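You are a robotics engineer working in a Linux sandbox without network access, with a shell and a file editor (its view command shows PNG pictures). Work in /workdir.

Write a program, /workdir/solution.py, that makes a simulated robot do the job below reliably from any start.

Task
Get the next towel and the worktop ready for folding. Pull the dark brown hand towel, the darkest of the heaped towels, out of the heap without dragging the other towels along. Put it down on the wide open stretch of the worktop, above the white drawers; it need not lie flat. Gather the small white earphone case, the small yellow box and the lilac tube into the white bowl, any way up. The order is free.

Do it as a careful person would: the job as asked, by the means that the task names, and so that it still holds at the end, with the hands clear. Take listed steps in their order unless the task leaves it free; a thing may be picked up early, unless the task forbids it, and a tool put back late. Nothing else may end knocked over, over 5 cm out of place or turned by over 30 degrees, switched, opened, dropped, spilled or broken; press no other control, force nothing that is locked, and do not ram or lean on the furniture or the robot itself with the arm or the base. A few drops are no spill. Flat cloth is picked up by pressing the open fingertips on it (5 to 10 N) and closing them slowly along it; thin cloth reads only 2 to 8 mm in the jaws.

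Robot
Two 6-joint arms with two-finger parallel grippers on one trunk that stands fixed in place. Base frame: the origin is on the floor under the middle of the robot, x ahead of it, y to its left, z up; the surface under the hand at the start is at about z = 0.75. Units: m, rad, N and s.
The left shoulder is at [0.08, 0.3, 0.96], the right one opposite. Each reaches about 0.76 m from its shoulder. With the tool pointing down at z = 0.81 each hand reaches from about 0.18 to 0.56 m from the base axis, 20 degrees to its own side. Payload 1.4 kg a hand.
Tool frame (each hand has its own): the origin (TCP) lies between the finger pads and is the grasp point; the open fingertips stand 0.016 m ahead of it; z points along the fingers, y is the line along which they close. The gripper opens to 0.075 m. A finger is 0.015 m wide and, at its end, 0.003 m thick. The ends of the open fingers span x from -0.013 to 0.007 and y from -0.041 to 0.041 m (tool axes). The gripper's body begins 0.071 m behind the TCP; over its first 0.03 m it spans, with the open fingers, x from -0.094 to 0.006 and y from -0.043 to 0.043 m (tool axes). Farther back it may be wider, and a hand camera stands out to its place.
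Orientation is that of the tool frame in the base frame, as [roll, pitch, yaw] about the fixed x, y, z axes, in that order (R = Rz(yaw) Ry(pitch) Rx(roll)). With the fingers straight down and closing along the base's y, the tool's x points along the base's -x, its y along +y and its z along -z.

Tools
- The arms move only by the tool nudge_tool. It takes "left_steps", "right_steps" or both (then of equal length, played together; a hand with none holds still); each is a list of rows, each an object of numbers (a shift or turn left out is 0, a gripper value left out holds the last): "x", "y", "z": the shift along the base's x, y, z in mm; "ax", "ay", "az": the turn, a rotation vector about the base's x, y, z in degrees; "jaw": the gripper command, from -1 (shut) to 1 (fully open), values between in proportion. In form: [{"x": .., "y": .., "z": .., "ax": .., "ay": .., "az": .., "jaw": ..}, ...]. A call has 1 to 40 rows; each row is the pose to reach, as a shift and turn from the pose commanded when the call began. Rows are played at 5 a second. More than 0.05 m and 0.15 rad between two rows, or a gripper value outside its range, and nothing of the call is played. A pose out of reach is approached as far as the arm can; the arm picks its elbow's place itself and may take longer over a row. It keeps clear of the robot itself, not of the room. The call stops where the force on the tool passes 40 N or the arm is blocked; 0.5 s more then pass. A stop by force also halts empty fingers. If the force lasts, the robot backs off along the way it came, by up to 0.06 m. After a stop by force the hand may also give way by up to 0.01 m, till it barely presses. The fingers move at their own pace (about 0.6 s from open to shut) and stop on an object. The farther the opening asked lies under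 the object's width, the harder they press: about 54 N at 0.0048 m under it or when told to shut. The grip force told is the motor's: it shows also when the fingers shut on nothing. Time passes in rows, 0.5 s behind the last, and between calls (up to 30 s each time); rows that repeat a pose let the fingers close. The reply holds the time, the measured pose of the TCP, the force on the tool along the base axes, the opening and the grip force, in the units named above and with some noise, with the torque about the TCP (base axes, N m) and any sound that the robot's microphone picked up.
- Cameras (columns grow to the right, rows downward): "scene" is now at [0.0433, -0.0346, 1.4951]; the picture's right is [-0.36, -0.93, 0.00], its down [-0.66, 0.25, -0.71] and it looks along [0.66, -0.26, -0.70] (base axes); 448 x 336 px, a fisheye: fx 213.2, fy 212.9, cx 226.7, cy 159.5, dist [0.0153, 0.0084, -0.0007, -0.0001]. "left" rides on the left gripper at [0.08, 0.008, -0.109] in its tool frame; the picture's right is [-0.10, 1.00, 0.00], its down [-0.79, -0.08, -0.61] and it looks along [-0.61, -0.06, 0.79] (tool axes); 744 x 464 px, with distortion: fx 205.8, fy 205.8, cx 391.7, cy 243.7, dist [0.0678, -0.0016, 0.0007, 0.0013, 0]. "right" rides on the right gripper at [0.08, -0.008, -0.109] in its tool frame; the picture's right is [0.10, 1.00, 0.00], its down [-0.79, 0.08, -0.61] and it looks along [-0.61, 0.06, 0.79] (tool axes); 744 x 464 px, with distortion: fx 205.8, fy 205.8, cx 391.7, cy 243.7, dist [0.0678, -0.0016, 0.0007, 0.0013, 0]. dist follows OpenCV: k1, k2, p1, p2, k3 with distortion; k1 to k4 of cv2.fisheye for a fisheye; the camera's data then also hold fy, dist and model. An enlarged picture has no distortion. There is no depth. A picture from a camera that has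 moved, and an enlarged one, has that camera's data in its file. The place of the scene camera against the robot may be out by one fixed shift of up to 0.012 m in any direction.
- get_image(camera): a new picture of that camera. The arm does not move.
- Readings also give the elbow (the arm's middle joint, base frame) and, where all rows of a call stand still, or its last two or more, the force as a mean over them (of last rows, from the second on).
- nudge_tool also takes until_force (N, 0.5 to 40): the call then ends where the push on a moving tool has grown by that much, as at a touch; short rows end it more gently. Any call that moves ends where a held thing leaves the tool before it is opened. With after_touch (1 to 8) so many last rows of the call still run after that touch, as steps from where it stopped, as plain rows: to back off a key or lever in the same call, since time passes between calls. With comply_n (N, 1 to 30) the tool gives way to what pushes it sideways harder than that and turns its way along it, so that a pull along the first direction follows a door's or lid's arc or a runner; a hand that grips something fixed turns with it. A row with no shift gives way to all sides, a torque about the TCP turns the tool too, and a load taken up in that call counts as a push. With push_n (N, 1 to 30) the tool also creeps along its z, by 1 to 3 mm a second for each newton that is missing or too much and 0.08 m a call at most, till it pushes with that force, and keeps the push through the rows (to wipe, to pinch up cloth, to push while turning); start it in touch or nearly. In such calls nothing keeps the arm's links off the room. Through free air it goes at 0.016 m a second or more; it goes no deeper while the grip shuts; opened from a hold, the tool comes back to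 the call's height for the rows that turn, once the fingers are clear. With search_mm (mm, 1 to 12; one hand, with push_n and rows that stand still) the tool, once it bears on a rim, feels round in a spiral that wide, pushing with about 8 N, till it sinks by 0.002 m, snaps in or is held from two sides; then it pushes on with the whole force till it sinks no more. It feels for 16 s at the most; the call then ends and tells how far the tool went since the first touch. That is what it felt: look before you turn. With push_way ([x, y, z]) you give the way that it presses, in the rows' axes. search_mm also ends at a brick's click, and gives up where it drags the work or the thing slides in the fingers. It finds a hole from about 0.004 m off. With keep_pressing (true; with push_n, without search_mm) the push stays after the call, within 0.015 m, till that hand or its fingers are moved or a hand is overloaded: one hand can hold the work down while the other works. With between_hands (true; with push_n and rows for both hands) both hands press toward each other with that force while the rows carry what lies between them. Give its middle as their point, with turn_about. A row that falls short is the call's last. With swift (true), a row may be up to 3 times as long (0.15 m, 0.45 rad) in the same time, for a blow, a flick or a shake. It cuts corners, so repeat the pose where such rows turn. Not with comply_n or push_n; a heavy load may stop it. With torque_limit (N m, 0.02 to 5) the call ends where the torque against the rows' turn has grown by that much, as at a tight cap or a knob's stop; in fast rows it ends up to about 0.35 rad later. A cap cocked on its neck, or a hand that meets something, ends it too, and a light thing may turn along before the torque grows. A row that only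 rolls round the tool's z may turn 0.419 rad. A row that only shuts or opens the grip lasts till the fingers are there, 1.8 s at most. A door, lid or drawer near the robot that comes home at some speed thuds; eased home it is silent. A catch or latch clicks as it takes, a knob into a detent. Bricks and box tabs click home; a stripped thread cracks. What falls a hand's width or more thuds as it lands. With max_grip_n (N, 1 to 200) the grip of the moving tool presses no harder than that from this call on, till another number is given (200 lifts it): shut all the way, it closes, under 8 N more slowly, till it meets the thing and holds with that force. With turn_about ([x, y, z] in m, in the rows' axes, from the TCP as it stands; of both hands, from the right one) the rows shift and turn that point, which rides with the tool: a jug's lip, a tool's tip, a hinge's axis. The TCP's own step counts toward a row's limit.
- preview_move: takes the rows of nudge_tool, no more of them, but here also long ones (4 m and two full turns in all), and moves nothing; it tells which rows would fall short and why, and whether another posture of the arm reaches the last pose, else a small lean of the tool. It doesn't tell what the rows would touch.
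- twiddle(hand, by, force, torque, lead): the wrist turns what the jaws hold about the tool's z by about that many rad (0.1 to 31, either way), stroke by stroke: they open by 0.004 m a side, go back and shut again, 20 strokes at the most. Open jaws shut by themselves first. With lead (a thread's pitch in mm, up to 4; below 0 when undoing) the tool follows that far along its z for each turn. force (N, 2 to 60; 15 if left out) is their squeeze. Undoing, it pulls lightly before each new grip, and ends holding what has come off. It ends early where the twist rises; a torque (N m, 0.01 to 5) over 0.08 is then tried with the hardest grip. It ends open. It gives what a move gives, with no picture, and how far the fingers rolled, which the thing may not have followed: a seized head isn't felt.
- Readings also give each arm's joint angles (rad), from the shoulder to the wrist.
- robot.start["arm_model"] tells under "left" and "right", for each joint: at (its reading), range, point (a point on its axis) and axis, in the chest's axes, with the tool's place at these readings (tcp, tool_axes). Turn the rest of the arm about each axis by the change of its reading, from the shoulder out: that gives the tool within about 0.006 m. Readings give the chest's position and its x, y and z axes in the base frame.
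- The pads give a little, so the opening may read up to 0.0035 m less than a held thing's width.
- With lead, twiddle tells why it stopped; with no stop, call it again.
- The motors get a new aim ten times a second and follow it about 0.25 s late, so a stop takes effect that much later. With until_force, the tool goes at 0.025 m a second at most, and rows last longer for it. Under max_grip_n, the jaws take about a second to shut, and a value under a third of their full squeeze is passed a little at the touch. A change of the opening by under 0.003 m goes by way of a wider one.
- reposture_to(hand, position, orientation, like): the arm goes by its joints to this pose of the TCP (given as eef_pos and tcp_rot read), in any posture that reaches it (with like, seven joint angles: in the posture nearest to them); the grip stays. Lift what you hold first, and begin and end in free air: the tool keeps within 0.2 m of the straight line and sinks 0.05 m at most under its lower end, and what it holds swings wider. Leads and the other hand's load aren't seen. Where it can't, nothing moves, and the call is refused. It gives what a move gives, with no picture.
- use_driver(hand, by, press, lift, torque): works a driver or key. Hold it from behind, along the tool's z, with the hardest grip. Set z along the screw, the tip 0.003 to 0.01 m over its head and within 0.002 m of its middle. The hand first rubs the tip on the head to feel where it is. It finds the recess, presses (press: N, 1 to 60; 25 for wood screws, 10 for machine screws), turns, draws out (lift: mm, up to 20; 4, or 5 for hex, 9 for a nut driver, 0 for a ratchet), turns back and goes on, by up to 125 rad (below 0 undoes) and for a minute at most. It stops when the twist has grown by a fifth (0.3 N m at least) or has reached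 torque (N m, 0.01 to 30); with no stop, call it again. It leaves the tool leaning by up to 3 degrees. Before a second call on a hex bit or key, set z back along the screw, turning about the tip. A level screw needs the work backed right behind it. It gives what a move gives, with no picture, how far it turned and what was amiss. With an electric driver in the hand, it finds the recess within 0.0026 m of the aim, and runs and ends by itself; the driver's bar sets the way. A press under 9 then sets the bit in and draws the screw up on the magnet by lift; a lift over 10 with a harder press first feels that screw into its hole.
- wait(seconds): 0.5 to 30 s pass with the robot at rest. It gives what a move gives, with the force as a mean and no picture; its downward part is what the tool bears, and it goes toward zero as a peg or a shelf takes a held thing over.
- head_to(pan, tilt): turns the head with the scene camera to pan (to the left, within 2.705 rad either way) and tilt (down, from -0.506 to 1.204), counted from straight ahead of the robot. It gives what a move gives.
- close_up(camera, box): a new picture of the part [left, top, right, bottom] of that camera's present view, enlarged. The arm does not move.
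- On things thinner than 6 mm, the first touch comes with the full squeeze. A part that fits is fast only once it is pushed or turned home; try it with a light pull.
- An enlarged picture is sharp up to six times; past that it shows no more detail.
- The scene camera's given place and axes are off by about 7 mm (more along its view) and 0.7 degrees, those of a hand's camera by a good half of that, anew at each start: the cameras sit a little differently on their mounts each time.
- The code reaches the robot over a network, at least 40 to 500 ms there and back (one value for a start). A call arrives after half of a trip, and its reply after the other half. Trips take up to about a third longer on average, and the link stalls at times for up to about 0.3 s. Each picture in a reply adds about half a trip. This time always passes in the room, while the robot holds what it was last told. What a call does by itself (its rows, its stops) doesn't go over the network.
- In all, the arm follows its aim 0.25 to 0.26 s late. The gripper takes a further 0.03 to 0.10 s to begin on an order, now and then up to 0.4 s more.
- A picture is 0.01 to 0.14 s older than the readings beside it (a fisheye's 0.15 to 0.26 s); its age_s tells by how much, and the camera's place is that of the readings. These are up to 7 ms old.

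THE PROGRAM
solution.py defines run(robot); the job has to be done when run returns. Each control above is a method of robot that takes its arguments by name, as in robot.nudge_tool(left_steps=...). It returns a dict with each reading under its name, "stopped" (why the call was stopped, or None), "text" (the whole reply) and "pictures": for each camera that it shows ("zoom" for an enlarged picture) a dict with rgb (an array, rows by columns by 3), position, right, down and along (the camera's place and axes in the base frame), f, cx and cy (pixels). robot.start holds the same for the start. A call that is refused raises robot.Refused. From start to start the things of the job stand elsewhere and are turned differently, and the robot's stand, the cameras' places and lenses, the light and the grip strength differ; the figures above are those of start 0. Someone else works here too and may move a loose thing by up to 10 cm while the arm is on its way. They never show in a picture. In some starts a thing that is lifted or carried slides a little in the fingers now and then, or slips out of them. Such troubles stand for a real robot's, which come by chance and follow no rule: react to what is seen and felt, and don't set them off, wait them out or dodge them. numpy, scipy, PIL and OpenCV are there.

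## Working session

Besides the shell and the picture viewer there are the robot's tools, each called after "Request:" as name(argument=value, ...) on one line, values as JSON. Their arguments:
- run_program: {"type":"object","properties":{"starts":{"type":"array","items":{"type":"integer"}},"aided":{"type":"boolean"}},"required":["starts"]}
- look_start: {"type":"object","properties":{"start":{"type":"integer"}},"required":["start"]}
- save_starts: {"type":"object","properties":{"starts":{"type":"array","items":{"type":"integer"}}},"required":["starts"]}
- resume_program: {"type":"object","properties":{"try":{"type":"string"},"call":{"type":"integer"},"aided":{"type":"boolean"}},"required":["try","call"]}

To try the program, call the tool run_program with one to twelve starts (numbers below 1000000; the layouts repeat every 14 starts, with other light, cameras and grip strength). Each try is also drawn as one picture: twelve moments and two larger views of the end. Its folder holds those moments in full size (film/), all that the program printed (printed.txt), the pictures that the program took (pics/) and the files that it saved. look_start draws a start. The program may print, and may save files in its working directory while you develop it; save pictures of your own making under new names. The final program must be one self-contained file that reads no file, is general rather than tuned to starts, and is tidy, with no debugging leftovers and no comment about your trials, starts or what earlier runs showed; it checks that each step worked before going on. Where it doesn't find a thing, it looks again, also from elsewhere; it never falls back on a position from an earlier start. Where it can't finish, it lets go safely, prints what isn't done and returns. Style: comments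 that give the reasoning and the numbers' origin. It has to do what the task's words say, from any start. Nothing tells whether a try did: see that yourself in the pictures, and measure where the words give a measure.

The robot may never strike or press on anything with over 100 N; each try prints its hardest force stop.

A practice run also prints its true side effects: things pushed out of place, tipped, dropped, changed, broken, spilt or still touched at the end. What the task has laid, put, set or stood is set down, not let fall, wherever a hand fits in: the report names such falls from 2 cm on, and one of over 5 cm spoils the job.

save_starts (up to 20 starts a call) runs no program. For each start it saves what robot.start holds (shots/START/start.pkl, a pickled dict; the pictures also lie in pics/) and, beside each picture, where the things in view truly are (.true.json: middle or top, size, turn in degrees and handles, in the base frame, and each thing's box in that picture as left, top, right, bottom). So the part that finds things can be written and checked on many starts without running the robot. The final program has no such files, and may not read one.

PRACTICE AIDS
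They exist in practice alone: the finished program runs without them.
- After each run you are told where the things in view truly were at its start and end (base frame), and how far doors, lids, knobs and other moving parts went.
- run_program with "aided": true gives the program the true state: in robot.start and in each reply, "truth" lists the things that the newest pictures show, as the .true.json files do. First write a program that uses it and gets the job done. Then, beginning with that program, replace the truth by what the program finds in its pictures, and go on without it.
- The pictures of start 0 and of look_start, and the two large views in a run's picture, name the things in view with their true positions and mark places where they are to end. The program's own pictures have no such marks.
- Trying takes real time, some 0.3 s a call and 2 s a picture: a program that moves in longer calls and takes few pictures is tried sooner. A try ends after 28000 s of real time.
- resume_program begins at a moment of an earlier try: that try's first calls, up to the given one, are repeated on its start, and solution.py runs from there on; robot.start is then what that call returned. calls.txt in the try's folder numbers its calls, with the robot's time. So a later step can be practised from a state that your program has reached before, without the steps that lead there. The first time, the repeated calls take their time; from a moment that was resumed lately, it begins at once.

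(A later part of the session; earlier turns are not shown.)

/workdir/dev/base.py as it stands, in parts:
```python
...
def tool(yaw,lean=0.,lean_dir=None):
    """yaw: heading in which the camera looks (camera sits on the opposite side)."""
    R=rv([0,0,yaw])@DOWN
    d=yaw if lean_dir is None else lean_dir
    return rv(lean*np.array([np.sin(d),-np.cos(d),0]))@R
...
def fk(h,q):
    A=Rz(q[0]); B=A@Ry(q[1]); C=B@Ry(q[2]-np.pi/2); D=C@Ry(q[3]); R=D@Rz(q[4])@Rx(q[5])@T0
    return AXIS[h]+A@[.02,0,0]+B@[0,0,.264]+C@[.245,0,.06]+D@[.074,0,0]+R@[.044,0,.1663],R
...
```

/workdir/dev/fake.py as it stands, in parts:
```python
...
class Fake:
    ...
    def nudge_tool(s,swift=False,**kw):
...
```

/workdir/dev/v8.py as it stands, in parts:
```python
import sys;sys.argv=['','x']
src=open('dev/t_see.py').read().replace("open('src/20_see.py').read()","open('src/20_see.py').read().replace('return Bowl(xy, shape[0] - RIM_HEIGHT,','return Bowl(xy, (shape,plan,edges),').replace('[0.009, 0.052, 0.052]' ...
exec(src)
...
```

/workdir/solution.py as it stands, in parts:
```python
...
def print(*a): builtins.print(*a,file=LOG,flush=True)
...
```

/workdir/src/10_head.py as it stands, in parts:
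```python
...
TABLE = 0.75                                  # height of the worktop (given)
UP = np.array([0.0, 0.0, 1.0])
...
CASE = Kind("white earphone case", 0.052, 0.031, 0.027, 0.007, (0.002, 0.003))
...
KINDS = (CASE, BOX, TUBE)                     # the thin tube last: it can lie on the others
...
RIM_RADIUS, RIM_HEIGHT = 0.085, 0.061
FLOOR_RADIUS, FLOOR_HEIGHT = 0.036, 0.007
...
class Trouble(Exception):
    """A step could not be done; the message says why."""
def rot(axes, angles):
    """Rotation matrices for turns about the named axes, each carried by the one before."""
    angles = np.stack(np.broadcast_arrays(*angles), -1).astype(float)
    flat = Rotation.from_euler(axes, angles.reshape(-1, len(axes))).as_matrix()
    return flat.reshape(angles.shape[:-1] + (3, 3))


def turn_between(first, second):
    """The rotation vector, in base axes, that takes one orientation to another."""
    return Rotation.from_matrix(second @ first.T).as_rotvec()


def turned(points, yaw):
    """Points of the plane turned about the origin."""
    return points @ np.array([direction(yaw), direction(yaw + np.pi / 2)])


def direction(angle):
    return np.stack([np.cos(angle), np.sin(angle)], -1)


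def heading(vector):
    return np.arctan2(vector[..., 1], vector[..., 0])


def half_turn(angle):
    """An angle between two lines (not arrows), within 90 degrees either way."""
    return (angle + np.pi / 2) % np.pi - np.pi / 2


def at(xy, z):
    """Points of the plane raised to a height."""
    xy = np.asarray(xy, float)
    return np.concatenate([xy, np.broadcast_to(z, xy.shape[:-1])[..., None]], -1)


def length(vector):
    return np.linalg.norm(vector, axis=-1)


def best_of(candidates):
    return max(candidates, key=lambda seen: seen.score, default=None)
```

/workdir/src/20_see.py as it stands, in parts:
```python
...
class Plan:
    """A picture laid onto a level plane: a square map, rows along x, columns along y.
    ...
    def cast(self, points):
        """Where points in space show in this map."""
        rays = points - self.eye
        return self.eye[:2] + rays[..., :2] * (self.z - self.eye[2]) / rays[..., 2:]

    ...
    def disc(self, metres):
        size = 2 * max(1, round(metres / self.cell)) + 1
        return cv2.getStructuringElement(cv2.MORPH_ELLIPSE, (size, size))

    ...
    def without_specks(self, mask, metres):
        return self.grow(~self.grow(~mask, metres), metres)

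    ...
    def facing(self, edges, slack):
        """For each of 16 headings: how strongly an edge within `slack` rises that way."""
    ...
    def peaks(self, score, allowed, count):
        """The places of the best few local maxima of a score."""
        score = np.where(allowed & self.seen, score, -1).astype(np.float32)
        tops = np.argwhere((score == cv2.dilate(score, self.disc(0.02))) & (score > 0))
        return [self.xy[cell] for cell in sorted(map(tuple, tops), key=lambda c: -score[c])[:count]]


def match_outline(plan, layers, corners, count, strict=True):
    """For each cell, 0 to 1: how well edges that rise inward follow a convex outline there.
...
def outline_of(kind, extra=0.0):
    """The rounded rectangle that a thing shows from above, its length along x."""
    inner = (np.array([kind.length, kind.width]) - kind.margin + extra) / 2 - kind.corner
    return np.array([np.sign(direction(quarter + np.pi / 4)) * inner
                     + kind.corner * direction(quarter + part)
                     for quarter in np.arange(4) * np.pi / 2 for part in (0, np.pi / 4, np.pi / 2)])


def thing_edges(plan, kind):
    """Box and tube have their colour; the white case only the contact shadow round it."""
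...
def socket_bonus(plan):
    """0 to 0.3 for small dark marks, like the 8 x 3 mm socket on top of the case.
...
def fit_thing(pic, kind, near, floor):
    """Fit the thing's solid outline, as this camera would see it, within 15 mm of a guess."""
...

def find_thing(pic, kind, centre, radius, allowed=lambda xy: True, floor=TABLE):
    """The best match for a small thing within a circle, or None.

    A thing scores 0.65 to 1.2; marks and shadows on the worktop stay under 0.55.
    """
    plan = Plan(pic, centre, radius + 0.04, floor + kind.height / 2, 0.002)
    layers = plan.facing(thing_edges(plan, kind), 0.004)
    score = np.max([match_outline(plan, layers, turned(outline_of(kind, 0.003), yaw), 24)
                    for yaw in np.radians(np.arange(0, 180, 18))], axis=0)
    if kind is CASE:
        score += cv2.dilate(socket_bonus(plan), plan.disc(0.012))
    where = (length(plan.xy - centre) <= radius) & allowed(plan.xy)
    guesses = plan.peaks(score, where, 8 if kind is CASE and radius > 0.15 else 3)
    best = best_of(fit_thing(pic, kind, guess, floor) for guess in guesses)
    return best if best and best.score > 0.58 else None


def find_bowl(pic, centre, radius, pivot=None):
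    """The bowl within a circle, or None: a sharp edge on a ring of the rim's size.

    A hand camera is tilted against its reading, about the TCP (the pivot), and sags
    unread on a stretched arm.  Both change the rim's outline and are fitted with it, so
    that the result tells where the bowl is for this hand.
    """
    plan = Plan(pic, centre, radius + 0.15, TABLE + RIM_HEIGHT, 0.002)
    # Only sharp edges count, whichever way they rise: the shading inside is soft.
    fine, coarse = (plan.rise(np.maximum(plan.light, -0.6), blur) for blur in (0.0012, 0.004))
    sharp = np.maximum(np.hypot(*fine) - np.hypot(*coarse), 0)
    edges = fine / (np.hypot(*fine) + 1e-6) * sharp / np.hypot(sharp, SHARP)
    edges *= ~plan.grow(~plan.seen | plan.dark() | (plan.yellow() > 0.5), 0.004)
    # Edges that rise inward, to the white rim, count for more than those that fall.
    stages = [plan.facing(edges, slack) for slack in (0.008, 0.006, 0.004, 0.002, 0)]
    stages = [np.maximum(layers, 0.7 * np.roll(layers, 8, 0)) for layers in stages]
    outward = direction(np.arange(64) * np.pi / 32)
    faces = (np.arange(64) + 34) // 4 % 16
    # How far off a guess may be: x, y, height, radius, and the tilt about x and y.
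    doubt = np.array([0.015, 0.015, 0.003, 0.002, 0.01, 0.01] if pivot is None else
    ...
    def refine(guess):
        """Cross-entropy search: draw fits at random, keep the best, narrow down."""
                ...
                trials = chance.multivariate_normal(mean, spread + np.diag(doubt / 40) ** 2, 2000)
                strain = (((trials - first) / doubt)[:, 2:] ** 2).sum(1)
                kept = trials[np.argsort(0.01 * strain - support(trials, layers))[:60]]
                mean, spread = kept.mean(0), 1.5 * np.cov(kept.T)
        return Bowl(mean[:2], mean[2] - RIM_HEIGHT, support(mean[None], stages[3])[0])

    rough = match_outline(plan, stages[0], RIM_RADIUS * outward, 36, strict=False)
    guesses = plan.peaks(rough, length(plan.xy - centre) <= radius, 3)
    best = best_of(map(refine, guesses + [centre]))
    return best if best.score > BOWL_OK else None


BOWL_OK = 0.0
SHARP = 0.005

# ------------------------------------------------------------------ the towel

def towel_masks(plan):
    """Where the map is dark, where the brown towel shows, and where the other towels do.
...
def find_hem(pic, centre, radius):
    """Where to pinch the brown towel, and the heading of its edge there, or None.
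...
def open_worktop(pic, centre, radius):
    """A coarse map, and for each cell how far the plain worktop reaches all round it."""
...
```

```bash
cd /workdir && python3 - <<'EOF'
s=open('src/20_see.py').read()
s=s.replace('''    best = best_of(map(refine, guesses + [centre]))
    return best if best.score > BOWL_OK else None


BOWL_OK = 0.0
SHARP = 0.005

''','''    fits = [refine(guess) for guess in guesses + [centre]]
    if pivot is not None:
        # The bowl is seldom moved, so a fit far from where it was must be the better by more.
        fits = [fit._replace(score=fit.score - 1.5 * max(0, length(fit.xy - centre) - 0.04))
                for fit in fits]
    # The rim scores 0.62 to 0.95; the worktop's marks and ill-fitting rings under 0.5.
    return best_of(fit for fit in fits if fit.score > 0.55)


''').replace('np.hypot(sharp, SHARP)','np.hypot(sharp, 0.005)')
a=s.index('def find_thing('); b=s.index('def find_bowl(')
s=s[:a]+'''def find_thing(pic, kind, centre, radius, bowl=None, inside=False):
    """The best match for a small thing within a circle, or None.

    Given a bowl, only what shows beside its opening counts, or else only what shows inside.
    """
    floor = TABLE + FLOOR_HEIGHT * inside
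    plan = Plan(pic, centre, radius + 0.04, floor + kind.height / 2, 0.002)
    layers = plan.facing(thing_edges(plan, kind), 0.004)
    score = np.max([match_outline(plan, layers, turned(outline_of(kind, 0.003), yaw), 24)
                    for yaw in np.radians(np.arange(0, 180, 18))], axis=0)
    if kind is CASE:
        score += cv2.dilate(socket_bonus(plan), plan.disc(0.012))
    where = length(plan.xy - centre) <= radius
    if bowl:
        middle, rim = plan.cast(at([bowl.xy, bowl.xy + (RIM_RADIUS, 0)], TABLE + RIM_HEIGHT))
        where &= (length(plan.xy - middle) < length(rim - middle)) == inside
    guesses = plan.peaks(score, where, 8 if kind is CASE and radius > 0.15 else 3)
    fits = [fit_thing(pic, kind, guess, floor) for guess in guesses]
    # A thing scores 0.65 to 1.2; marks and shadows on the worktop stay under 0.55.
    return best_of(fit for fit in fits if fit.score > 0.58)


'''+s[b:]
open('src/20_see.py','w').write(s)
EOF
cat > src/30_arm.py <<'EOF'
# ------------------------------------------------------------------ the arms

# Link lengths and joint ranges are those of robot.start["arm_model"].
SHOULDER = {"left": np.array([0.06, 0.3, 0.96]), "right": np.array([0.06, -0.3, 0.96])}
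HIP, UPPER_ARM, WRIST = 0.02, 0.264, 0.074
FOREARM, FOREARM_BEND = np.hypot(0.245, 0.06), np.arctan2(0.06, 0.245)
TCP_OFFSET = np.array([0.044, 0.0, 0.1663])   # from the wrist's middle, in tool axes
TOOL_AXES = np.array([[0.0, 0, 1], [0, 1, 0], [-1, 0, 0]])
# The elbow is kept 0.2 rad short of straight, where the arm sags and wanders.
LOWEST = np.array([-2.58, -1.535, FOREARM_BEND + 0.2, -1.535, -1.535, -2.059])
HIGHEST = np.array([2.58, 2.059, 3.054, 1.535, 1.535, 2.059])
FULL_OPENING = 0.075

Pose = namedtuple("Pose", "xyz axes")


def aimed(yaw, pitch=0.0, roll=0.0):
    """Tool axes with the fingers down and closing across the heading `yaw`.

    pitch swings the fingertips toward that heading, roll to its left.
    """
    return rot("ZYX", (yaw, -pitch, roll)) @ np.diag([-1.0, 1.0, -1.0])


def forward(side, joints):
    """The tool's pose at these joint angles."""
    swing, lift, elbow, pitch, yaw, roll = np.moveaxis(joints, -1, 0)
    fore = lift + elbow - FOREARM_BEND
    slope = lift + elbow + pitch - np.pi / 2
    out = HIP + UPPER_ARM * np.sin(lift) + FOREARM * np.sin(fore) + WRIST * np.cos(slope)
    high = UPPER_ARM * np.cos(lift) + FOREARM * np.cos(fore) - WRIST * np.sin(slope)
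    axes = rot("Z", (swing,)) @ rot("YZX", (slope, yaw, roll)) @ TOOL_AXES
    return Pose(SHOULDER[side] + at(direction(swing) * out[..., None], high) + axes @ TCP_OFFSET, axes)


def inverse(side, xyz, axes):
    """The joint angles for tool poses, elbow up, and their least distance from a joint's limit."""
    wrist = xyz - axes @ TCP_OFFSET - SHOULDER[side]
    swing = heading(wrist)
    local = rot("Z", (-swing,)) @ axes @ TOOL_AXES.T
    slope = np.arctan2(-local[..., 2, 0], local[..., 0, 0])
    yaw = np.arcsin(np.clip(local[..., 1, 0], -1, 1))
    roll = np.arctan2(-local[..., 1, 2], local[..., 1, 1])
    out = length(wrist[..., :2]) - HIP - WRIST * np.cos(slope)
    high = wrist[..., 2] + WRIST * np.sin(slope)
    bend = np.arccos(np.clip((out ** 2 + high ** 2 - UPPER_ARM ** 2 - FOREARM ** 2)
                             / (2 * UPPER_ARM * FOREARM), -1, 1))
    lift = np.arctan2(out, high) - np.arctan2(FOREARM * np.sin(bend), UPPER_ARM + FOREARM * np.cos(bend))
    elbow = bend + FOREARM_BEND
    joints = np.stack([swing, lift, elbow, slope - lift - elbow + np.pi / 2, yaw, roll], -1)
    return joints, np.minimum(joints - LOWEST, HIGHEST - joints).min(-1)


def from_shoulder(side, xy):
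    """Distance and heading of a place from an arm's first axis."""
    way = xy - SHOULDER[side][:2]
    return length(way), heading(way)


def reach_out(side, distance, yaw, z, least=0.0):
    """The pose at that distance, heading and height with the least pitch the arm allows."""
    xyz = at(SHOULDER[side][:2] + distance * direction(yaw), z)
    choices = aimed(yaw, np.arange(least, 2.0, 0.05))
    able = inverse(side, xyz, choices)[1] > 0.1
    return Pose(xyz, choices[able.argmax()]) if able.any() else None


class Arm:
    """One arm.  Rows count from the robot's last command, so that is kept here as `aim`."""

    def __init__(self, robot, side):
        self.robot, self.side, self.readings = robot, side, robot.start
        self.aim = self.pose()
        self.parked = False

    def pose(self):
        return Pose(np.array(self.readings[self.side + "_eef_pos"]),
                    Rotation.from_euler("xyz", self.readings[self.side + "_tcp_rot"]).as_matrix())

    def opening(self):
        return self.readings[self.side + "_width"]

    def look(self):
        return self.robot.get_image(camera=self.side)["pictures"][self.side]

    def nudge(self, rows, **options):
        self.readings = self.robot.nudge_tool(**{self.side + "_steps": rows}, **options)

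    def set_jaws(self, *openings, **options):
        self.nudge([{"jaw": 2 * opening / FULL_OPENING - 1} for opening in openings], **options)

    def play(self, poses):
        """Run through poses, 20 to a call, so that no row turns over 180 degrees from the first."""
        self.parked = False
        for first in range(0, len(poses), 20):
            part = poses[first:first + 20]
            steps = [np.r_[1000 * (xyz - self.aim.xyz), np.degrees(turn_between(self.aim.axes, axes))]
                     for xyz, axes in part]
            self.nudge([dict(zip(("x", "y", "z", "ax", "ay", "az"), step.tolist())) for step in steps])
            self.aim = part[-1]
            # The soft joints give 25 mm at 10 N; more than 45 mm means that a row fell short.
            if self.readings["stopped"] or length(self.pose().xyz - self.aim.xyz) > 0.045:
                self.aim = self.pose()
                raise Trouble(self.readings["stopped"] or f"the {self.side} arm fell short")

    def line(self, *goals, step=0.03):
        """Move straight from goal to goal."""
        poses, last = [], self.aim
        for goal in goals:
            shift, turn = goal.xyz - last.xyz, turn_between(last.axes, goal.axes)
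            count = int(max(length(shift) / step, length(turn) / 0.12)) + 1
            poses += [Pose(last.xyz + share * shift, Rotation.from_rotvec(share * turn).as_matrix() @ last.axes)
                      for share in np.arange(1, count + 1) / count]
            last = goal
        self.play(poses)

    def swing(self, *goals, step=0.04):
        """Move from goal to goal joint by joint, which stays in reach, and never dip between."""
        poses, last = [], self.aim
        for goal in goals:
            xyz, axes = forward(self.side, np.linspace(*(inverse(self.side, *end)[0] for end in (last, goal)), 400))
            xyz[:, 2] = np.maximum(xyz[:, 2], min(last.xyz[2], goal.xyz[2]))
            turns = Rotation.from_matrix(axes[1:] @ axes[:-1].transpose(0, 2, 1)).magnitude()
            effort = np.cumsum(np.maximum(length(np.diff(xyz, axis=0)) / step, turns / 0.12)) + 1e-9
            count = int(effort[-1]) + 1
            marks = np.searchsorted(effort, effort[-1] * np.arange(1, count) / count) + 1
            poses += [Pose(xyz[mark], axes[mark]) for mark in marks] + [goal]
            last = goal
        self.play(poses)

    def trim(self):
        """In free air: take a sag of over 5 mm into the aim, so that the next move makes up for it."""
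        if length(self.pose().xyz - self.aim.xyz) > 0.005:
            self.aim = Pose(self.pose().xyz, self.aim.axes)

    def rise(self):
        """Go straight up, if need be, till the fingers are 60 mm over the bowl's rim."""
        if self.aim.xyz[2] < 0.87:
            inward = -0.02 * direction(from_shoulder(self.side, self.aim.xyz[:2])[1])
            self.line(Pose(at(self.aim.xyz[:2] + inward, 0.89), self.aim.axes))

    def park(self):
        """Hold the hand high at the robot's side, out of the head camera's view of the worktop."""
        if not self.parked:
            self.rise()
            distance, yaw = (0.3, -1.65) if self.side == "right" else (0.23, 0.7)
            self.swing(reach_out(self.side, distance, yaw, 1.02))
            self.parked = True


EOF
cat > src/40_plan.py <<'EOF'
# ------------------------------------------------------------------ grasps and releases

Block = namedtuple("Block", "kind xy yaw top")           # a thing in the way of the fingers
Grasp = namedtuple("Grasp", "side pose yaw opening cost")
Release = namedtuple("Release", "hover pose block")

HOVER = 0.12          # from this height the hand camera sees 12 cm all round the thing
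BOWL_HOVER = 0.89     # TCP height at which a held thing clears the rim by 4 cm or more


def hand_points(opening):
    """Points on the fingers, the body and the camera, in tool axes; the first four are the tips."""
    # z, the x of the finger's slanted edge and its thickness: given at both ends, taken
    # as even between them.
    sections = ((0.016, -0.013, 0.003), (-0.005, -0.022, 0.009), (-0.026, -0.036, 0.015),
                (-0.048, -0.055, 0.021), (-0.071, -0.094, 0.028))
    half = [(x, opening / 2 + thick, z) for z, edge, thick in sections for x in (edge, 0.007)]
    half += [(0.007, 0.043, -0.1), (0.06, 0.03, -0.118), (0.1, 0.03, -0.09), (0.115, 0.03, -0.115)]
    return np.array([(x, side * y, z) for x, y, z in half for side in (1, -1)])


def underside(kind):
    """A grid of points on the face that a thing lies on, its length along x."""
    return np.array(list(product(np.linspace(-0.45, 0.45, 5) * kind.length,
                                 np.linspace(-0.45, 0.45, 3) * kind.width)))


def ground(xy, bowl, blocks, margin):
    """The height of what stands at these places, everything widened by a margin."""
    off_middle = length(xy - bowl.xy)
    up_the_wall = np.clip((off_middle + margin - FLOOR_RADIUS) / (RIM_RADIUS - FLOOR_RADIUS), 0, 1)
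    # The wall curves up from the flat floor; the power is read off pictures of the bowl.
    shell = FLOOR_HEIGHT + (RIM_HEIGHT - FLOOR_HEIGHT) * up_the_wall ** 1.5
    height = np.where(off_middle < RIM_RADIUS + margin + 0.003, shell, 0)
    for kind, middle, yaw, top in blocks:
        local = np.abs(turned(xy - middle, -yaw)) - margin
        over = (local[..., 0] < kind.length / 2) & (local[..., 1] < kind.width / 2)
        height = np.maximum(height, top * over)
    return height


def bowl_pitch(side, bowl):
    """By how much that hand must lean to reach into the bowl; infinite if it cannot."""
    distance, yaw = from_shoulder(side, bowl.xy)
    pose = reach_out(side, distance - 0.01, yaw, TABLE + 0.03)
    pitch = np.arccos(-pose.axes[2, 2]) if pose else np.inf
    return pitch if pitch < 1.1 else np.inf


def plan_grasp(side, kind, seen, bowl, blocks, present=None):
    """That hand's best way to take a thing across its width, or None.

    Pitch keeps the pads flat on the thing and is even wanted where the hand must lean
    at the bowl, so that the thing arrives about level.  Roll makes one finger miss the
    thing's foot and is used only for reach or room.
    """
    flip, pitch, roll = np.radians(list(product((0, 180), range(-20, 31, 10), range(-30, 31, 6)))).T
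    axes = aimed(seen.yaw + flip, pitch, roll)
    lean = bowl_pitch(side, bowl)
    awkward = (0.7 * lean + 0.6 * np.abs(pitch - min(0.6 * lean, 0.35))
               + 0.05 / kind.height * np.abs(roll))
    if present is not None:     # a change of plan costs a new look
        awkward += 0.8 * Rotation.from_matrix(axes @ present.T).magnitude()
    found = []
    # Room on each side of the thing: 17 mm if there is space, as the aim may be 8 mm off.
    for room, worry in ((0.017, 0.0), (0.011, 0.15), (0.007, 0.4)):
        opening = kind.width + 2 * room
        points = hand_points(opening) @ axes.transpose(0, 2, 1)
        xyz = at(np.tile(seen.xy, (len(axes), 1)), TABLE - points[:, :4, 2].min(1))
        points += xyz[:, None]
        clash = (TABLE + ground(points[..., :2], bowl, blocks, 0.007) - points[..., 2]).max(1)
        joints, spare = inverse(side, xyz, axes)
        spare = np.minimum(spare, inverse(side, xyz + HOVER * UP, axes)[1])
        cost = (awkward + worry + 60 * np.maximum(clash, 0) + 0.1 * np.abs(joints[:, 5])
                + 2 * np.maximum(0.15 - spare, 0))
        cost[spare < 0.03] = np.inf
        i = cost.argmin()
        found.append(Grasp(side, Pose(xyz[i], axes[i]), seen.yaw + flip[i], opening, cost[i]))
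    return min((grasp for grasp in found if grasp.cost < np.inf), key=lambda g: g.cost, default=None)


def plan_release(side, kind, held, bowl, blocks, present=None):
    """Where in the bowl a held thing comes to rest with the least fall, or None.

    `held` is its underside in tool axes.  Each pose is lowered till the thing or the hand
    meets the bowl or its contents; the gap then left under the thing is the fall.
    """
    _, outward = from_shoulder(side, bowl.xy)
    turn, pitch, along, across = np.array(list(product(
        np.radians(range(-30, 31, 15)), np.radians(range(0, 61, 4)),
        (-0.03, -0.02, -0.01, 0, 0.01), np.arange(-0.04, 0.041, 0.005)))).T
    yaw = outward + turn
    axes = aimed(yaw, pitch)
    thing = held @ axes.transpose(0, 2, 1)
    hand = hand_points(kind.width + 0.008) @ axes.transpose(0, 2, 1)
    middle = bowl.xy + direction(yaw) * along[:, None] + direction(yaw + np.pi / 2) * across[:, None]
    xy = middle - thing[..., :2].mean(1)
    under = ground(xy[:, None] + thing[..., :2], bowl, blocks, 0) - thing[..., 2]
    tips = ground(xy[:, None] + hand[:, :8, :2], bowl, blocks, 0) - hand[:, :8, 2]
    rest = ground(xy[:, None] + hand[:, 8:, :2], bowl, blocks, 0.01) - hand[:, 8:, 2] + 0.005
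    high = np.max([under.max(1), tips.max(1), rest.max(1)], axis=0)
    fall = high - under.mean(1)
    bottom = high + thing[..., 2].mean(1)
    cost = (fall + 0.3 * bottom + 0.012 * pitch + 0.004 * np.abs(turn)
            + 0.6 * np.maximum(np.hypot(along, across) - 0.025, 0))
    if not blocks:              # the first thing leaves half of the floor to the second
        cost += 0.6 * np.abs(np.abs(across) - 0.02)
    if present is not None:
        cost += 0.03 * Rotation.from_matrix(axes @ present.T).magnitude()
    # 3 mm too low, so that the thing is sure to bear on something; that is about 1 N.
    xyz = at(xy, bowl.foot + high - 0.003)
    # The way in slants a little, as the arm reaches less far higher up.
    hover = at(xy - 0.025 * direction(yaw), BOWL_HOVER + bowl.foot - TABLE)
    spare = np.minimum(inverse(side, xyz, axes)[1], inverse(side, hover, axes)[1])
    cost += 0.05 * np.maximum(0.2 - spare, 0)
    cost[spare < 0.03] = np.inf
    i = cost.argmin()
    if cost[i] == np.inf:
        return None
    block = Block(kind, middle[i] - bowl.xy, yaw[i], bottom[i] - fall[i] / 2 + kind.height)
    return Release(Pose(hover[i], axes[i]), Pose(xyz[i], axes[i]), block)


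def raised(pose, height):
    return Pose(pose.xyz + height * UP, pose.axes)


EOF
cat > src/50_job.py <<'EOF'
# ------------------------------------------------------------------ the job

FRONT, FRONT_RADIUS = np.array([0.35, 0.0]), 0.5      # all that either hand can reach ahead
THING_VIEWS = ((-0.1, 0.95), (0.55, 0.95), (-0.75, 0.95))            # pan and tilt of the head
TOWEL_VIEWS = ((-0.75, 0.85), (-0.1, 0.85), (-1.3, 0.85), (0.55, 0.85))
ZOOM = [117, 50, 337, 270]    # the middle of the head picture, 60 degrees wide and twice as sharp


class Job:
    def __init__(self, robot):
        self.robot = robot
        self.arms = {side: Arm(robot, side) for side in ("right", "left")}
        self.bowl = None
        self.lying = {}           # kind: Seen, for what lies on the worktop
        self.last_seen = {}       # kind: the place where it was last seen or held
        self.stowed = {}          # kind: Block, for what is in the bowl, from the bowl's middle
        self.failures = []        # (kind, side) of each attempt that failed
        self.towel_done = False

    def park(self, but=None):
        for arm in self.arms.values():
            if arm is not but:
                arm.park()

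    def head_picture(self, view, box=ZOOM):
        self.robot.head_to(pan=view[0], tilt=view[1])
        if box is None:
            return self.robot.get_image(camera="scene")["pictures"]["scene"]
        return self.robot.close_up(camera="scene", box=box)["pictures"]["zoom"]

    # -------------------------------------------------------------- the small things

    def survey(self):
        """Find the bowl and what lies beside it, turning the head while something is missing."""
        self.park()
        self.lying, bowl, pics = {}, None, []
        for view in THING_VIEWS:
            pics.append(self.head_picture(view))
            bowl = bowl or find_bowl(pics[-1], FRONT, FRONT_RADIUS)
            while bowl and pics:
                pic = pics.pop()
                self.bowl = bowl
                for kind in KINDS:
                    seen = None if kind in self.lying else find_thing(pic, kind, FRONT, FRONT_RADIUS, bowl)
                    # The end of a drawer's handle can score 0.75 as the case; only a clear
                    # match outweighs having put it into the bowl.
                    if seen and (kind not in self.stowed or seen.score > 0.85):
                        self.stowed.pop(kind, None)
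                        self.lying[kind], self.last_seen[kind] = seen, seen.xy
            if bowl and len(self.lying) + len(self.stowed) == len(KINDS):
                return
        if not bowl:
            raise Trouble("the bowl is not to be seen")

    def search(self, kind):
        """Look with a hand camera where the head cannot: in and behind the bowl, close to the chest."""
        places = [self.bowl.xy] + [self.last_seen[kind]] * (kind in self.last_seen)
        for place in places + [np.array([0.25, y]) for y in (-0.3, 0.0, 0.3)]:
            arm = min(self.arms.values(), key=lambda arm: from_shoulder(arm.side, place)[0])
            distance, yaw = from_shoulder(arm.side, place)
            self.park(but=arm)
            arm.set_jaws(FULL_OPENING)
            arm.swing(reach_out(arm.side, np.clip(distance, 0.2, 0.58), yaw, 0.95))
            pic = arm.look()
            seen = find_thing(pic, kind, self.bowl.xy, 0.09, self.bowl, inside=True)
            if seen and place is places[0]:
                self.stowed[kind] = Block(kind, seen.xy - self.bowl.xy, seen.yaw, FLOOR_HEIGHT + kind.height)
                return
            seen = find_thing(pic, kind, place, 0.22, self.bowl)
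            if seen:
                self.lying[kind] = seen
                return
        raise Trouble(f"the {kind.name} is not to be seen")

    def grasp_for(self, arm, kind, present=None):
        blocks = [Block(other, seen.xy, seen.yaw, other.height)
                  for other, seen in self.lying.items() if other is not kind]
        return plan_grasp(arm.side, kind, self.lying[kind], self.bowl, blocks, present)

    def choose_arm(self, kind):
        """The hand with the easier grasp; one that has failed or would first have to come counts less."""
        options = [(grasp.cost + 0.1 * arm.parked + 0.3 * self.failures.count((kind, side)), side)
                   for side, arm in self.arms.items() if (grasp := self.grasp_for(arm, kind))]
        if not options:
            raise Trouble(f"no hand can take the {kind.name} to the bowl")
        return self.arms[min(options)[1]]

    def straddle(self, arm, kind):
        """Come down with the open fingers on both sides of a thing, looking at each stage.

        Each look corrects the aim.  A correction larger than the camera's own error at that
        height means that the thing has been moved, and the hand starts again from above.
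        """
        heights, errors = (HOVER, 0.055, 0.0), (0.03, 0.013)
        stage, present, opening = 0, None, None
        for _ in range(10):
            grasp = self.grasp_for(arm, kind, present)
            if grasp is None:
                raise Trouble(f"the {kind.name} lies out of the {arm.side} hand's reach")
            if stage == 2 and length(turn_between(present, grasp.pose.axes)) > 0.3:
                stage = 1
            if stage == 0:
                arm.rise()
            if grasp.opening != opening:
                opening = grasp.opening
                arm.set_jaws(opening)
            if stage == 0:
                arm.swing(raised(grasp.pose, HOVER))
            else:
                arm.line(*(raised(grasp.pose, height) for height in heights[1:stage + 1]), step=0.015)
            present, pic = grasp.pose.axes, arm.look()
            before = self.lying[kind]
            seen = (find_thing(pic, kind, before.xy, 0.13, self.bowl) if stage == 0 else
                    find_thing(pic, kind, before.xy, 0.04))
            if seen:
                self.lying[kind], self.last_seen[kind] = seen, seen.xy
            elif stage == 0:
                raise Trouble(f"the {kind.name} is not under the hand")
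            if stage == 2:
                # The fingers may hide the thing here; then the grip itself will tell.
                along, across = turned(self.lying[kind].xy - arm.pose().xyz[:2], -grasp.yaw)
                if abs(along) < kind.length / 4 and abs(across) < (opening - kind.width) / 2 + 0.003:
                    return grasp, along
                stage = 0
                continue
            arm.trim()
            if stage == 0:
                self.update_neighbours(pic, kind)
            shift = length(seen.xy - before.xy) if seen else np.inf
            stage = stage + 1 if shift < errors[stage] else stage if shift < 0.03 else 0
        raise Trouble(f"the {kind.name} does not lie still")

    def update_neighbours(self, pic, kind):
        """The hand camera also tells best where the things next to the fingers lie."""
        for other, before in self.lying.items():
            if other is not kind and length(before.xy - self.lying[kind].xy) < 0.12:
                self.lying[other] = find_thing(pic, other, before.xy, 0.04, self.bowl) or before

    def check_hold(self, arm, kind):
        """The pads give by 3.5 mm, and a thing that lies on its side is up to 5 mm narrower."""
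        if not kind.height - 0.006 < arm.opening() < kind.width + 0.008:
            raise Trouble(f"the {kind.name} is not in the fingers")
        self.last_seen[kind] = arm.pose().xyz[:2]

    def hover_over_bowl(self, arm, kind, held):
        """Bring a held thing over the bowl until a look from there agrees with the plan."""
        bowl, present, settled = self.bowl._replace(foot=TABLE), None, False
        for attempt in range(6):
            blocks = [block._replace(xy=bowl.xy + block.xy) for block in self.stowed.values()]
            release = plan_release(arm.side, kind, held, bowl, blocks, present)
            if release is None:
                raise Trouble(f"the bowl is out of the {arm.side} hand's reach")
            if settled:
                return release
            arm.swing(release.hover, step=0.03)
            self.check_hold(arm, kind)
            arm.trim()
            present = release.pose.axes
            seen = find_bowl(arm.look(), bowl.xy, 0.12, pivot=arm.pose().xyz)
            if seen:
                settled = length(seen.xy - bowl.xy) < 0.03
                # The fitted height is uncertain by as much as it is large, so half is taken.
                bowl = seen._replace(foot=TABLE + np.clip((seen.foot - TABLE) / 2, -0.003, 0.01))
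            else:
                # Without the hand camera, two agreeing looks by the head must do.
                seen = find_bowl(self.head_picture(THING_VIEWS[0]), FRONT, FRONT_RADIUS)
                settled = bool(seen and attempt and length(seen.xy - bowl.xy) < 0.015)
                bowl = seen._replace(foot=TABLE) if seen else bowl
            if length(bowl.xy - self.bowl.xy) > 0.035:
                self.bowl = bowl
        raise Trouble("the bowl is not to be seen under the hand")

    def stow(self, arm, kind):
        """Take one thing from the worktop and set it down in the bowl."""
        self.park(but=arm)
        grasp, along = self.straddle(arm, kind)
        # 20 N holds these light things well and dents neither the card box nor the tube.
        arm.set_jaws(0, 0, 0, max_grip_n=20)
        try:
            self.check_hold(arm, kind)
            xyz, axes = arm.pose()
            foot = at(xyz[:2] + turned(underside(kind) + (along, 0), grasp.yaw), TABLE)
            del self.lying[kind]
            arm.line(Pose(at(arm.aim.xyz[:2], BOWL_HOVER - 0.015), arm.aim.axes), step=0.02)
            self.check_hold(arm, kind)
            release = self.hover_over_bowl(arm, kind, (foot - xyz) @ axes)
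            arm.line(release.hover, raised(release.pose, 0.02), step=0.02)
            arm.line(release.pose, step=0.007)
            self.check_hold(arm, kind)
        except Trouble:
            self.put_back(arm, grasp)
            raise
        arm.set_jaws(arm.opening() + 0.01)
        self.stowed[kind] = release.block
        arm.line(release.hover, step=0.02)

    def put_back(self, arm, grasp):
        """Let go safely: what is still in the fingers goes back to where it lay."""
        if arm.opening() > 0.008 and arm.aim.xyz[2] > grasp.pose.xyz[2] + 0.01:
            arm.rise()
            arm.swing(raised(grasp.pose, HOVER), step=0.03)
            arm.line(grasp.pose, step=0.015)
        if arm.opening() > 0.008:
            arm.set_jaws(min(arm.opening() + 0.02, FULL_OPENING))

    def gather(self):
        """Put all the small things into the bowl; after any mishap, look at everything anew."""
        while True:
            self.survey()
            todo = [kind for kind in KINDS if kind not in self.stowed
                    and sum(failed is kind for failed, _ in self.failures) < 5]
            if not todo:
                return
            for kind in todo:
                arm = None
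                try:
                    if kind not in self.lying:
                        self.search(kind)
                    if kind in self.lying:
                        arm = self.choose_arm(kind)
                        self.stow(arm, kind)
                except Trouble as trouble:
                    print(f"{kind.name}: {trouble}")
                    self.failures.append((kind, arm and arm.side))
                    break

    # -------------------------------------------------------------- the towel

    def find_towel(self):
        """The best place to pinch the brown towel; the head turns on till it sees a good one."""
        self.park()
        found = []
        for view in TOWEL_VIEWS:
            pic = self.head_picture(view)
            hem = find_hem(pic, 0.55 * direction(view[0]), 0.4)
            if hem and min(from_shoulder(side, hem.xy)[0] for side in SHOULDER) < 0.68:
                found.append(hem)
                if hem.score > 3:       # all brown, straight, near a corner and clear of the others
                    break
        if not found:
            raise Trouble("the brown towel is not to be seen")
        return best_of(found)

    def choose_spot(self, side):
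        """The middle of the open stretch, or the nearest roomy place to it that the hand reaches."""
        plan, room = open_worktop(self.head_picture((-0.3, 0.9), box=None), np.array([0.5, 0.0]), 0.9)
        room = np.minimum(room, np.maximum(length(plan.xy - self.bowl.xy) - RIM_RADIUS, 0)) if self.bowl else room
        room *= (length(plan.xy) < 0.8) & (plan.xy[..., 0] > 0.2)
        middle = plan.xy[room > 0.7 * room.max()].mean(0)
        room *= from_shoulder(side, plan.xy)[0] < 0.62
        if room.max() < 0.12:
            raise Trouble("no open stretch of worktop is within reach")
        # The heaped towel is about 0.25 m across; 0.22 m all round leaves it a good margin.
        roomy = plan.xy[room >= min(0.22, 0.9 * room.max())]
        return roomy[length(roomy - middle).argmin()]

    def pinch_pose(self, side, hem):
        """Fingers across the towel's edge, the outer one 15 mm lower: that is the folds' thickness."""
        _, outward = from_shoulder(side, hem.xy)
        yaw = outward + half_turn(hem.yaw - outward)
        roll = 0.2 * np.sign(np.cos(yaw - hem.yaw))
        # Commanded 20 mm under where the tips land, the soft arm presses with about 9 N.
        xyz = at(hem.xy, TABLE + 0.006)
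        turns = np.array([np.sin(outward), -np.cos(outward), 0]) * np.arange(0.2, 1.0, 0.05)[:, None]
        axes = Rotation.from_rotvec(turns).as_matrix() @ aimed(yaw, 0, roll)
        able = np.minimum(inverse(side, xyz, axes)[1], inverse(side, xyz + 0.16 * UP, axes)[1]) > 0.05
        if not able.any():
            raise Trouble("the brown towel is out of reach")
        return Pose(xyz, axes[able.argmax()])

    def pinch(self, arm, hem):
        """Aim by the hand camera, press the open fingertips on the towel and close them slowly."""
        arm.set_jaws(FULL_OPENING, max_grip_n=200)
        for height, error in ((0.16, 0.05), (0.09, 0.02)):
            for _ in range(3):
                arm.swing(raised(self.pinch_pose(arm.side, hem), height))
                arm.trim()
                before, hem = hem, find_hem(arm.look(), hem.xy, error + 0.03)
                if hem is None:
                    raise Trouble("the brown towel is not under the hand")
                if length(hem.xy - before.xy) < error:
                    break
        pose = self.pinch_pose(arm.side, hem)
        arm.line(raised(pose, 0.07), raised(pose, 0.045), pose, step=0.015)
        arm.set_jaws(*np.linspace(0.85 * FULL_OPENING, 0, 6))
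        self.check_towel(arm)

    @staticmethod
    def check_towel(arm):
        """One fold reads 5 mm in the jaws, all of them 15 mm, empty jaws nothing."""
        if arm.opening() < 0.0015:
            raise Trouble("the towel is not in the fingers")

    def draw_out_and_lay(self, arm, spot):
        """Lift the towel straight up, carry it hanging and let it fold onto the spot.

        Pulled sideways it would take the towels that lie on it along; lifted, it lets
        them slide off.  It hangs by up to 0.55 m.
        """
        distance, yaw = from_shoulder(arm.side, arm.aim.xyz[:2])
        way = [raised(arm.aim, 0.1)] + [self.hang(arm, distance, yaw, height) for height in (0.2, 0.3, 0.42, 0.56)]
        arm.swing(*way, step=0.025)
        self.check_towel(arm)
        # The lower end lands 8 cm beyond the spot and the hand ends as far short of it,
        # so that the towel sinks away from the fingers and not onto them.
        reach, yaw = from_shoulder(arm.side, spot)
        arm.swing(self.hang(arm, min(distance, reach), yaw, 0.56), step=0.03)
        self.check_towel(arm)
        arm.swing(*(self.hang(arm, reach + beyond, yaw, height) for beyond, height in
                    ((0.08, 0.36), (0.04, 0.24), (-0.02, 0.13), (-0.08, 0.04))), step=0.03)

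    @staticmethod
    def hang(arm, distance, yaw, height):
        """A pose that high over the worktop and as nearly that far out as the arm reaches."""
        poses = (reach_out(arm.side, out, yaw, TABLE + height, 0.25) for out in np.arange(distance, 0.1, -0.01))
        return next(pose for pose in poses if pose)

    def towel_lies_at(self, spot):
        """Whether the brown towel lies round the spot, with no other towel at or on it."""
        self.park()
        plan = Plan(self.head_picture((heading(spot), 0.85)), spot, 0.45, TABLE + 0.012, 0.003)
        dark, brown, others = towel_masks(plan)
        patches, _ = ndimage.label(plan.without_specks(dark, 0.006))
        near = patches[brown & (length(plan.xy - spot) < 0.2) & (patches > 0)]
        if not near.size:
            return False
        patch = patches == np.bincount(near).argmax()
        # Folded small it covers 0.02 square metres; the heap is many times larger, and blue.
        return (patch.sum() * plan.cell ** 2 > 0.008 and others[patch].mean() < 0.2
                and length(plan.xy[patch].mean(0) - spot) < 0.16)

    def move_towel(self):
        spot = None
        for _ in range(4):
            try:
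                hem = self.find_towel()
                arm = min(self.arms.values(), key=lambda arm: from_shoulder(arm.side, hem.xy)[0])
                spot = self.choose_spot(arm.side) if spot is None else spot
                try:
                    self.pinch(arm, hem)
                    self.draw_out_and_lay(arm, spot)
                finally:
                    self.let_go_of_towel(arm)
            except Trouble as trouble:
                print(f"brown towel: {trouble}")
            self.towel_done = spot is not None and self.towel_lies_at(spot)
            if self.towel_done:
                return

    def let_go_of_towel(self, arm):
        """Open the hand, but low over the worktop if the towel still hangs from it."""
        distance, yaw = from_shoulder(arm.side, arm.aim.xyz[:2])
        if 0.0015 < arm.opening() < 0.04 and arm.aim.xyz[2] > TABLE + 0.06:
            arm.swing(self.hang(arm, distance, yaw, 0.05), step=0.03)
        arm.set_jaws(0.05)
        if arm.aim.xyz[2] < TABLE + 0.2:
            arm.swing(self.hang(arm, distance - 0.06, yaw, 0.2), step=0.03)


def run(robot):
    job = Job(robot)
    for step in (job.gather, job.move_towel, job.park):
        try:
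            step()
        except (Trouble, robot.Refused) as trouble:
            print(f"Given up: {trouble}")
    undone = [f"the {kind.name} is not in the bowl" for kind in KINDS if kind not in job.stowed]
    undone += ["the brown towel is not on the open worktop"] * (not job.towel_done)
    print("Not done: " + "; ".join(undone) if undone else "Done.")
EOF
cat > src/90_debug.py <<'EOF'


# ================================================================== development logging
import time as _time
_LOG = open("log.txt", "w")
_T0 = _time.time()
np.set_printoptions(precision=3, suppress=True, linewidth=200)
_STATE = {"truth": {}, "t": 0}
def _log(*a):
    print(f"[{_STATE['t']:6.1f} r{_time.time()-_T0:5.0f}]", *a, file=_LOG, flush=True)
def _fmt(v):
    if isinstance(v, Kind): return v.name.split()[-1]
    if isinstance(v, Arm): return v.side
    if isinstance(v, Pose):
        z = v.axes[:, 2]; return f"P({v.xyz} lean {np.degrees(np.arccos(np.clip(-z[2],-1,1))):.0f} hd {np.degrees(np.arctan2(-v.axes[0,1], v.axes[1,1])):.0f})"
    if isinstance(v, dict): return "pic" if "rgb" in v else "dict"
    if isinstance(v, tuple): return "(" + ", ".join(map(_fmt, v)) + ")"
    if isinstance(v, list): return "[" + ", ".join(map(_fmt, v)) + "]"
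    if isinstance(v, (float, np.floating)): return f"{v:.3f}"
    if isinstance(v, np.ndarray): return str(v) if v.size < 5 else "arr"
    if isinstance(v, Job): return ""
    return str(v)
def _wrap(owner, name):
    f = owner[name] if isinstance(owner, dict) else getattr(owner, name)
    def g(*a, **k):
        r = f(*a, **k); _log(name, *[_fmt(x) for x in a], "->", _fmt(r)); return r
    if isinstance(owner, dict): owner[name] = g
    else: setattr(owner, name, g)
for _n in ("find_thing", "find_bowl", "find_hem", "plan_grasp", "plan_release"): _wrap(globals(), _n)
for _n in ("choose_spot", "towel_lies_at", "straddle", "search"): _wrap(Job, _n)
class _Spy:
    def __init__(s, r): s._r = r; s.start = r.start; s.Refused = r.Refused; s.n = 0
    def __getattr__(s, name):
        def f(**k):
            rep = getattr(s._r, name)(**k); s.n += 1
            _STATE["t"] = rep.get("time_s", _STATE["t"])
            if name == "nudge_tool":
                h = "left" if "left_steps" in k else "right"
                _log(f"#{s.n}", h, len(k[h + "_steps"]), "rows at", np.array(rep[h + "_eef_pos"]), "w", rep[h + "_width"], "g", rep[h + "_finger_force"], "F", rep[h + "_ft_force"], rep["stopped"] or "", rep.get("sound") or "")
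            else:
                _log(f"#{s.n}", name, k)
            for t in rep.get("truth", []):
                if any(w in t["name"] for w in ("earphone", "yellow pl", "lilac hand", "white bowl", "towel")) and "centre" in t:
                    old = _STATE["truth"].get(t["name"])
                    if old is None or np.linalg.norm(np.array(old) - t["centre"]) > 0.003:
                        _log("      TRUTH", t["name"], t["centre"], "yaw", t.get("yaw"), "tilt", t.get("tilt")); _STATE["truth"][t["name"]] = t["centre"]
            return rep
        return f
_run = run
def run(robot):
    if NO_TOWEL:
        Job.move_towel = lambda self: (self.find_towel(), self.choose_spot("right"))
    if NO_THINGS:
        Job.gather = Job.survey
    _run(_Spy(robot))
EOF
cat > build.sh <<'EOF'
#!/bin/bash
# usage: build.sh final | debug [NO_TOWEL=1] [NO_THINGS=1]
cd /workdir
cat src/10_head.py src/20_see.py src/30_arm.py src/40_plan.py src/50_job.py > solution.py
if [ "$1" != final ]; then cat src/90_debug.py >> solution.py; echo "NO_TOWEL=NO_THINGS=0" >> solution.py; for a in "${@:2}"; do echo "$a" >> solution.py; done; fi
python3 -m py_compile solution.py && wc -l solution.py
EOF
chmod +x build.sh; ./build.sh final
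cat > dev/t_kin.py <<'EOF'
import sys;sys.path[:0]=['dev','.']
import base as B, solution as S, numpy as np
rng=np.random.default_rng(0)
for _ in range(200):
    q=rng.uniform(S.LOWEST,S.HIGHEST); q[1]=abs(q[1])*.4; q[2]=min(q[2],2.2)
    for h in('left','right'):
        p,R=B.fk(h,q); P=S.forward(h,q); assert np.allclose(p,P.xyz) and np.allclose(R,P.axes)
        q2,sp=S.inverse(h,p,R); P=S.forward(h,q2); assert np.allclose(p,P.xyz,atol=1e-6),(q,q2)
assert np.allclose(B.tool(.4,.3),S.aimed(.4,.3)); print('ok')
EOF
python3 dev/t_kin.py
```

```text
1078 solution.py
ok
```

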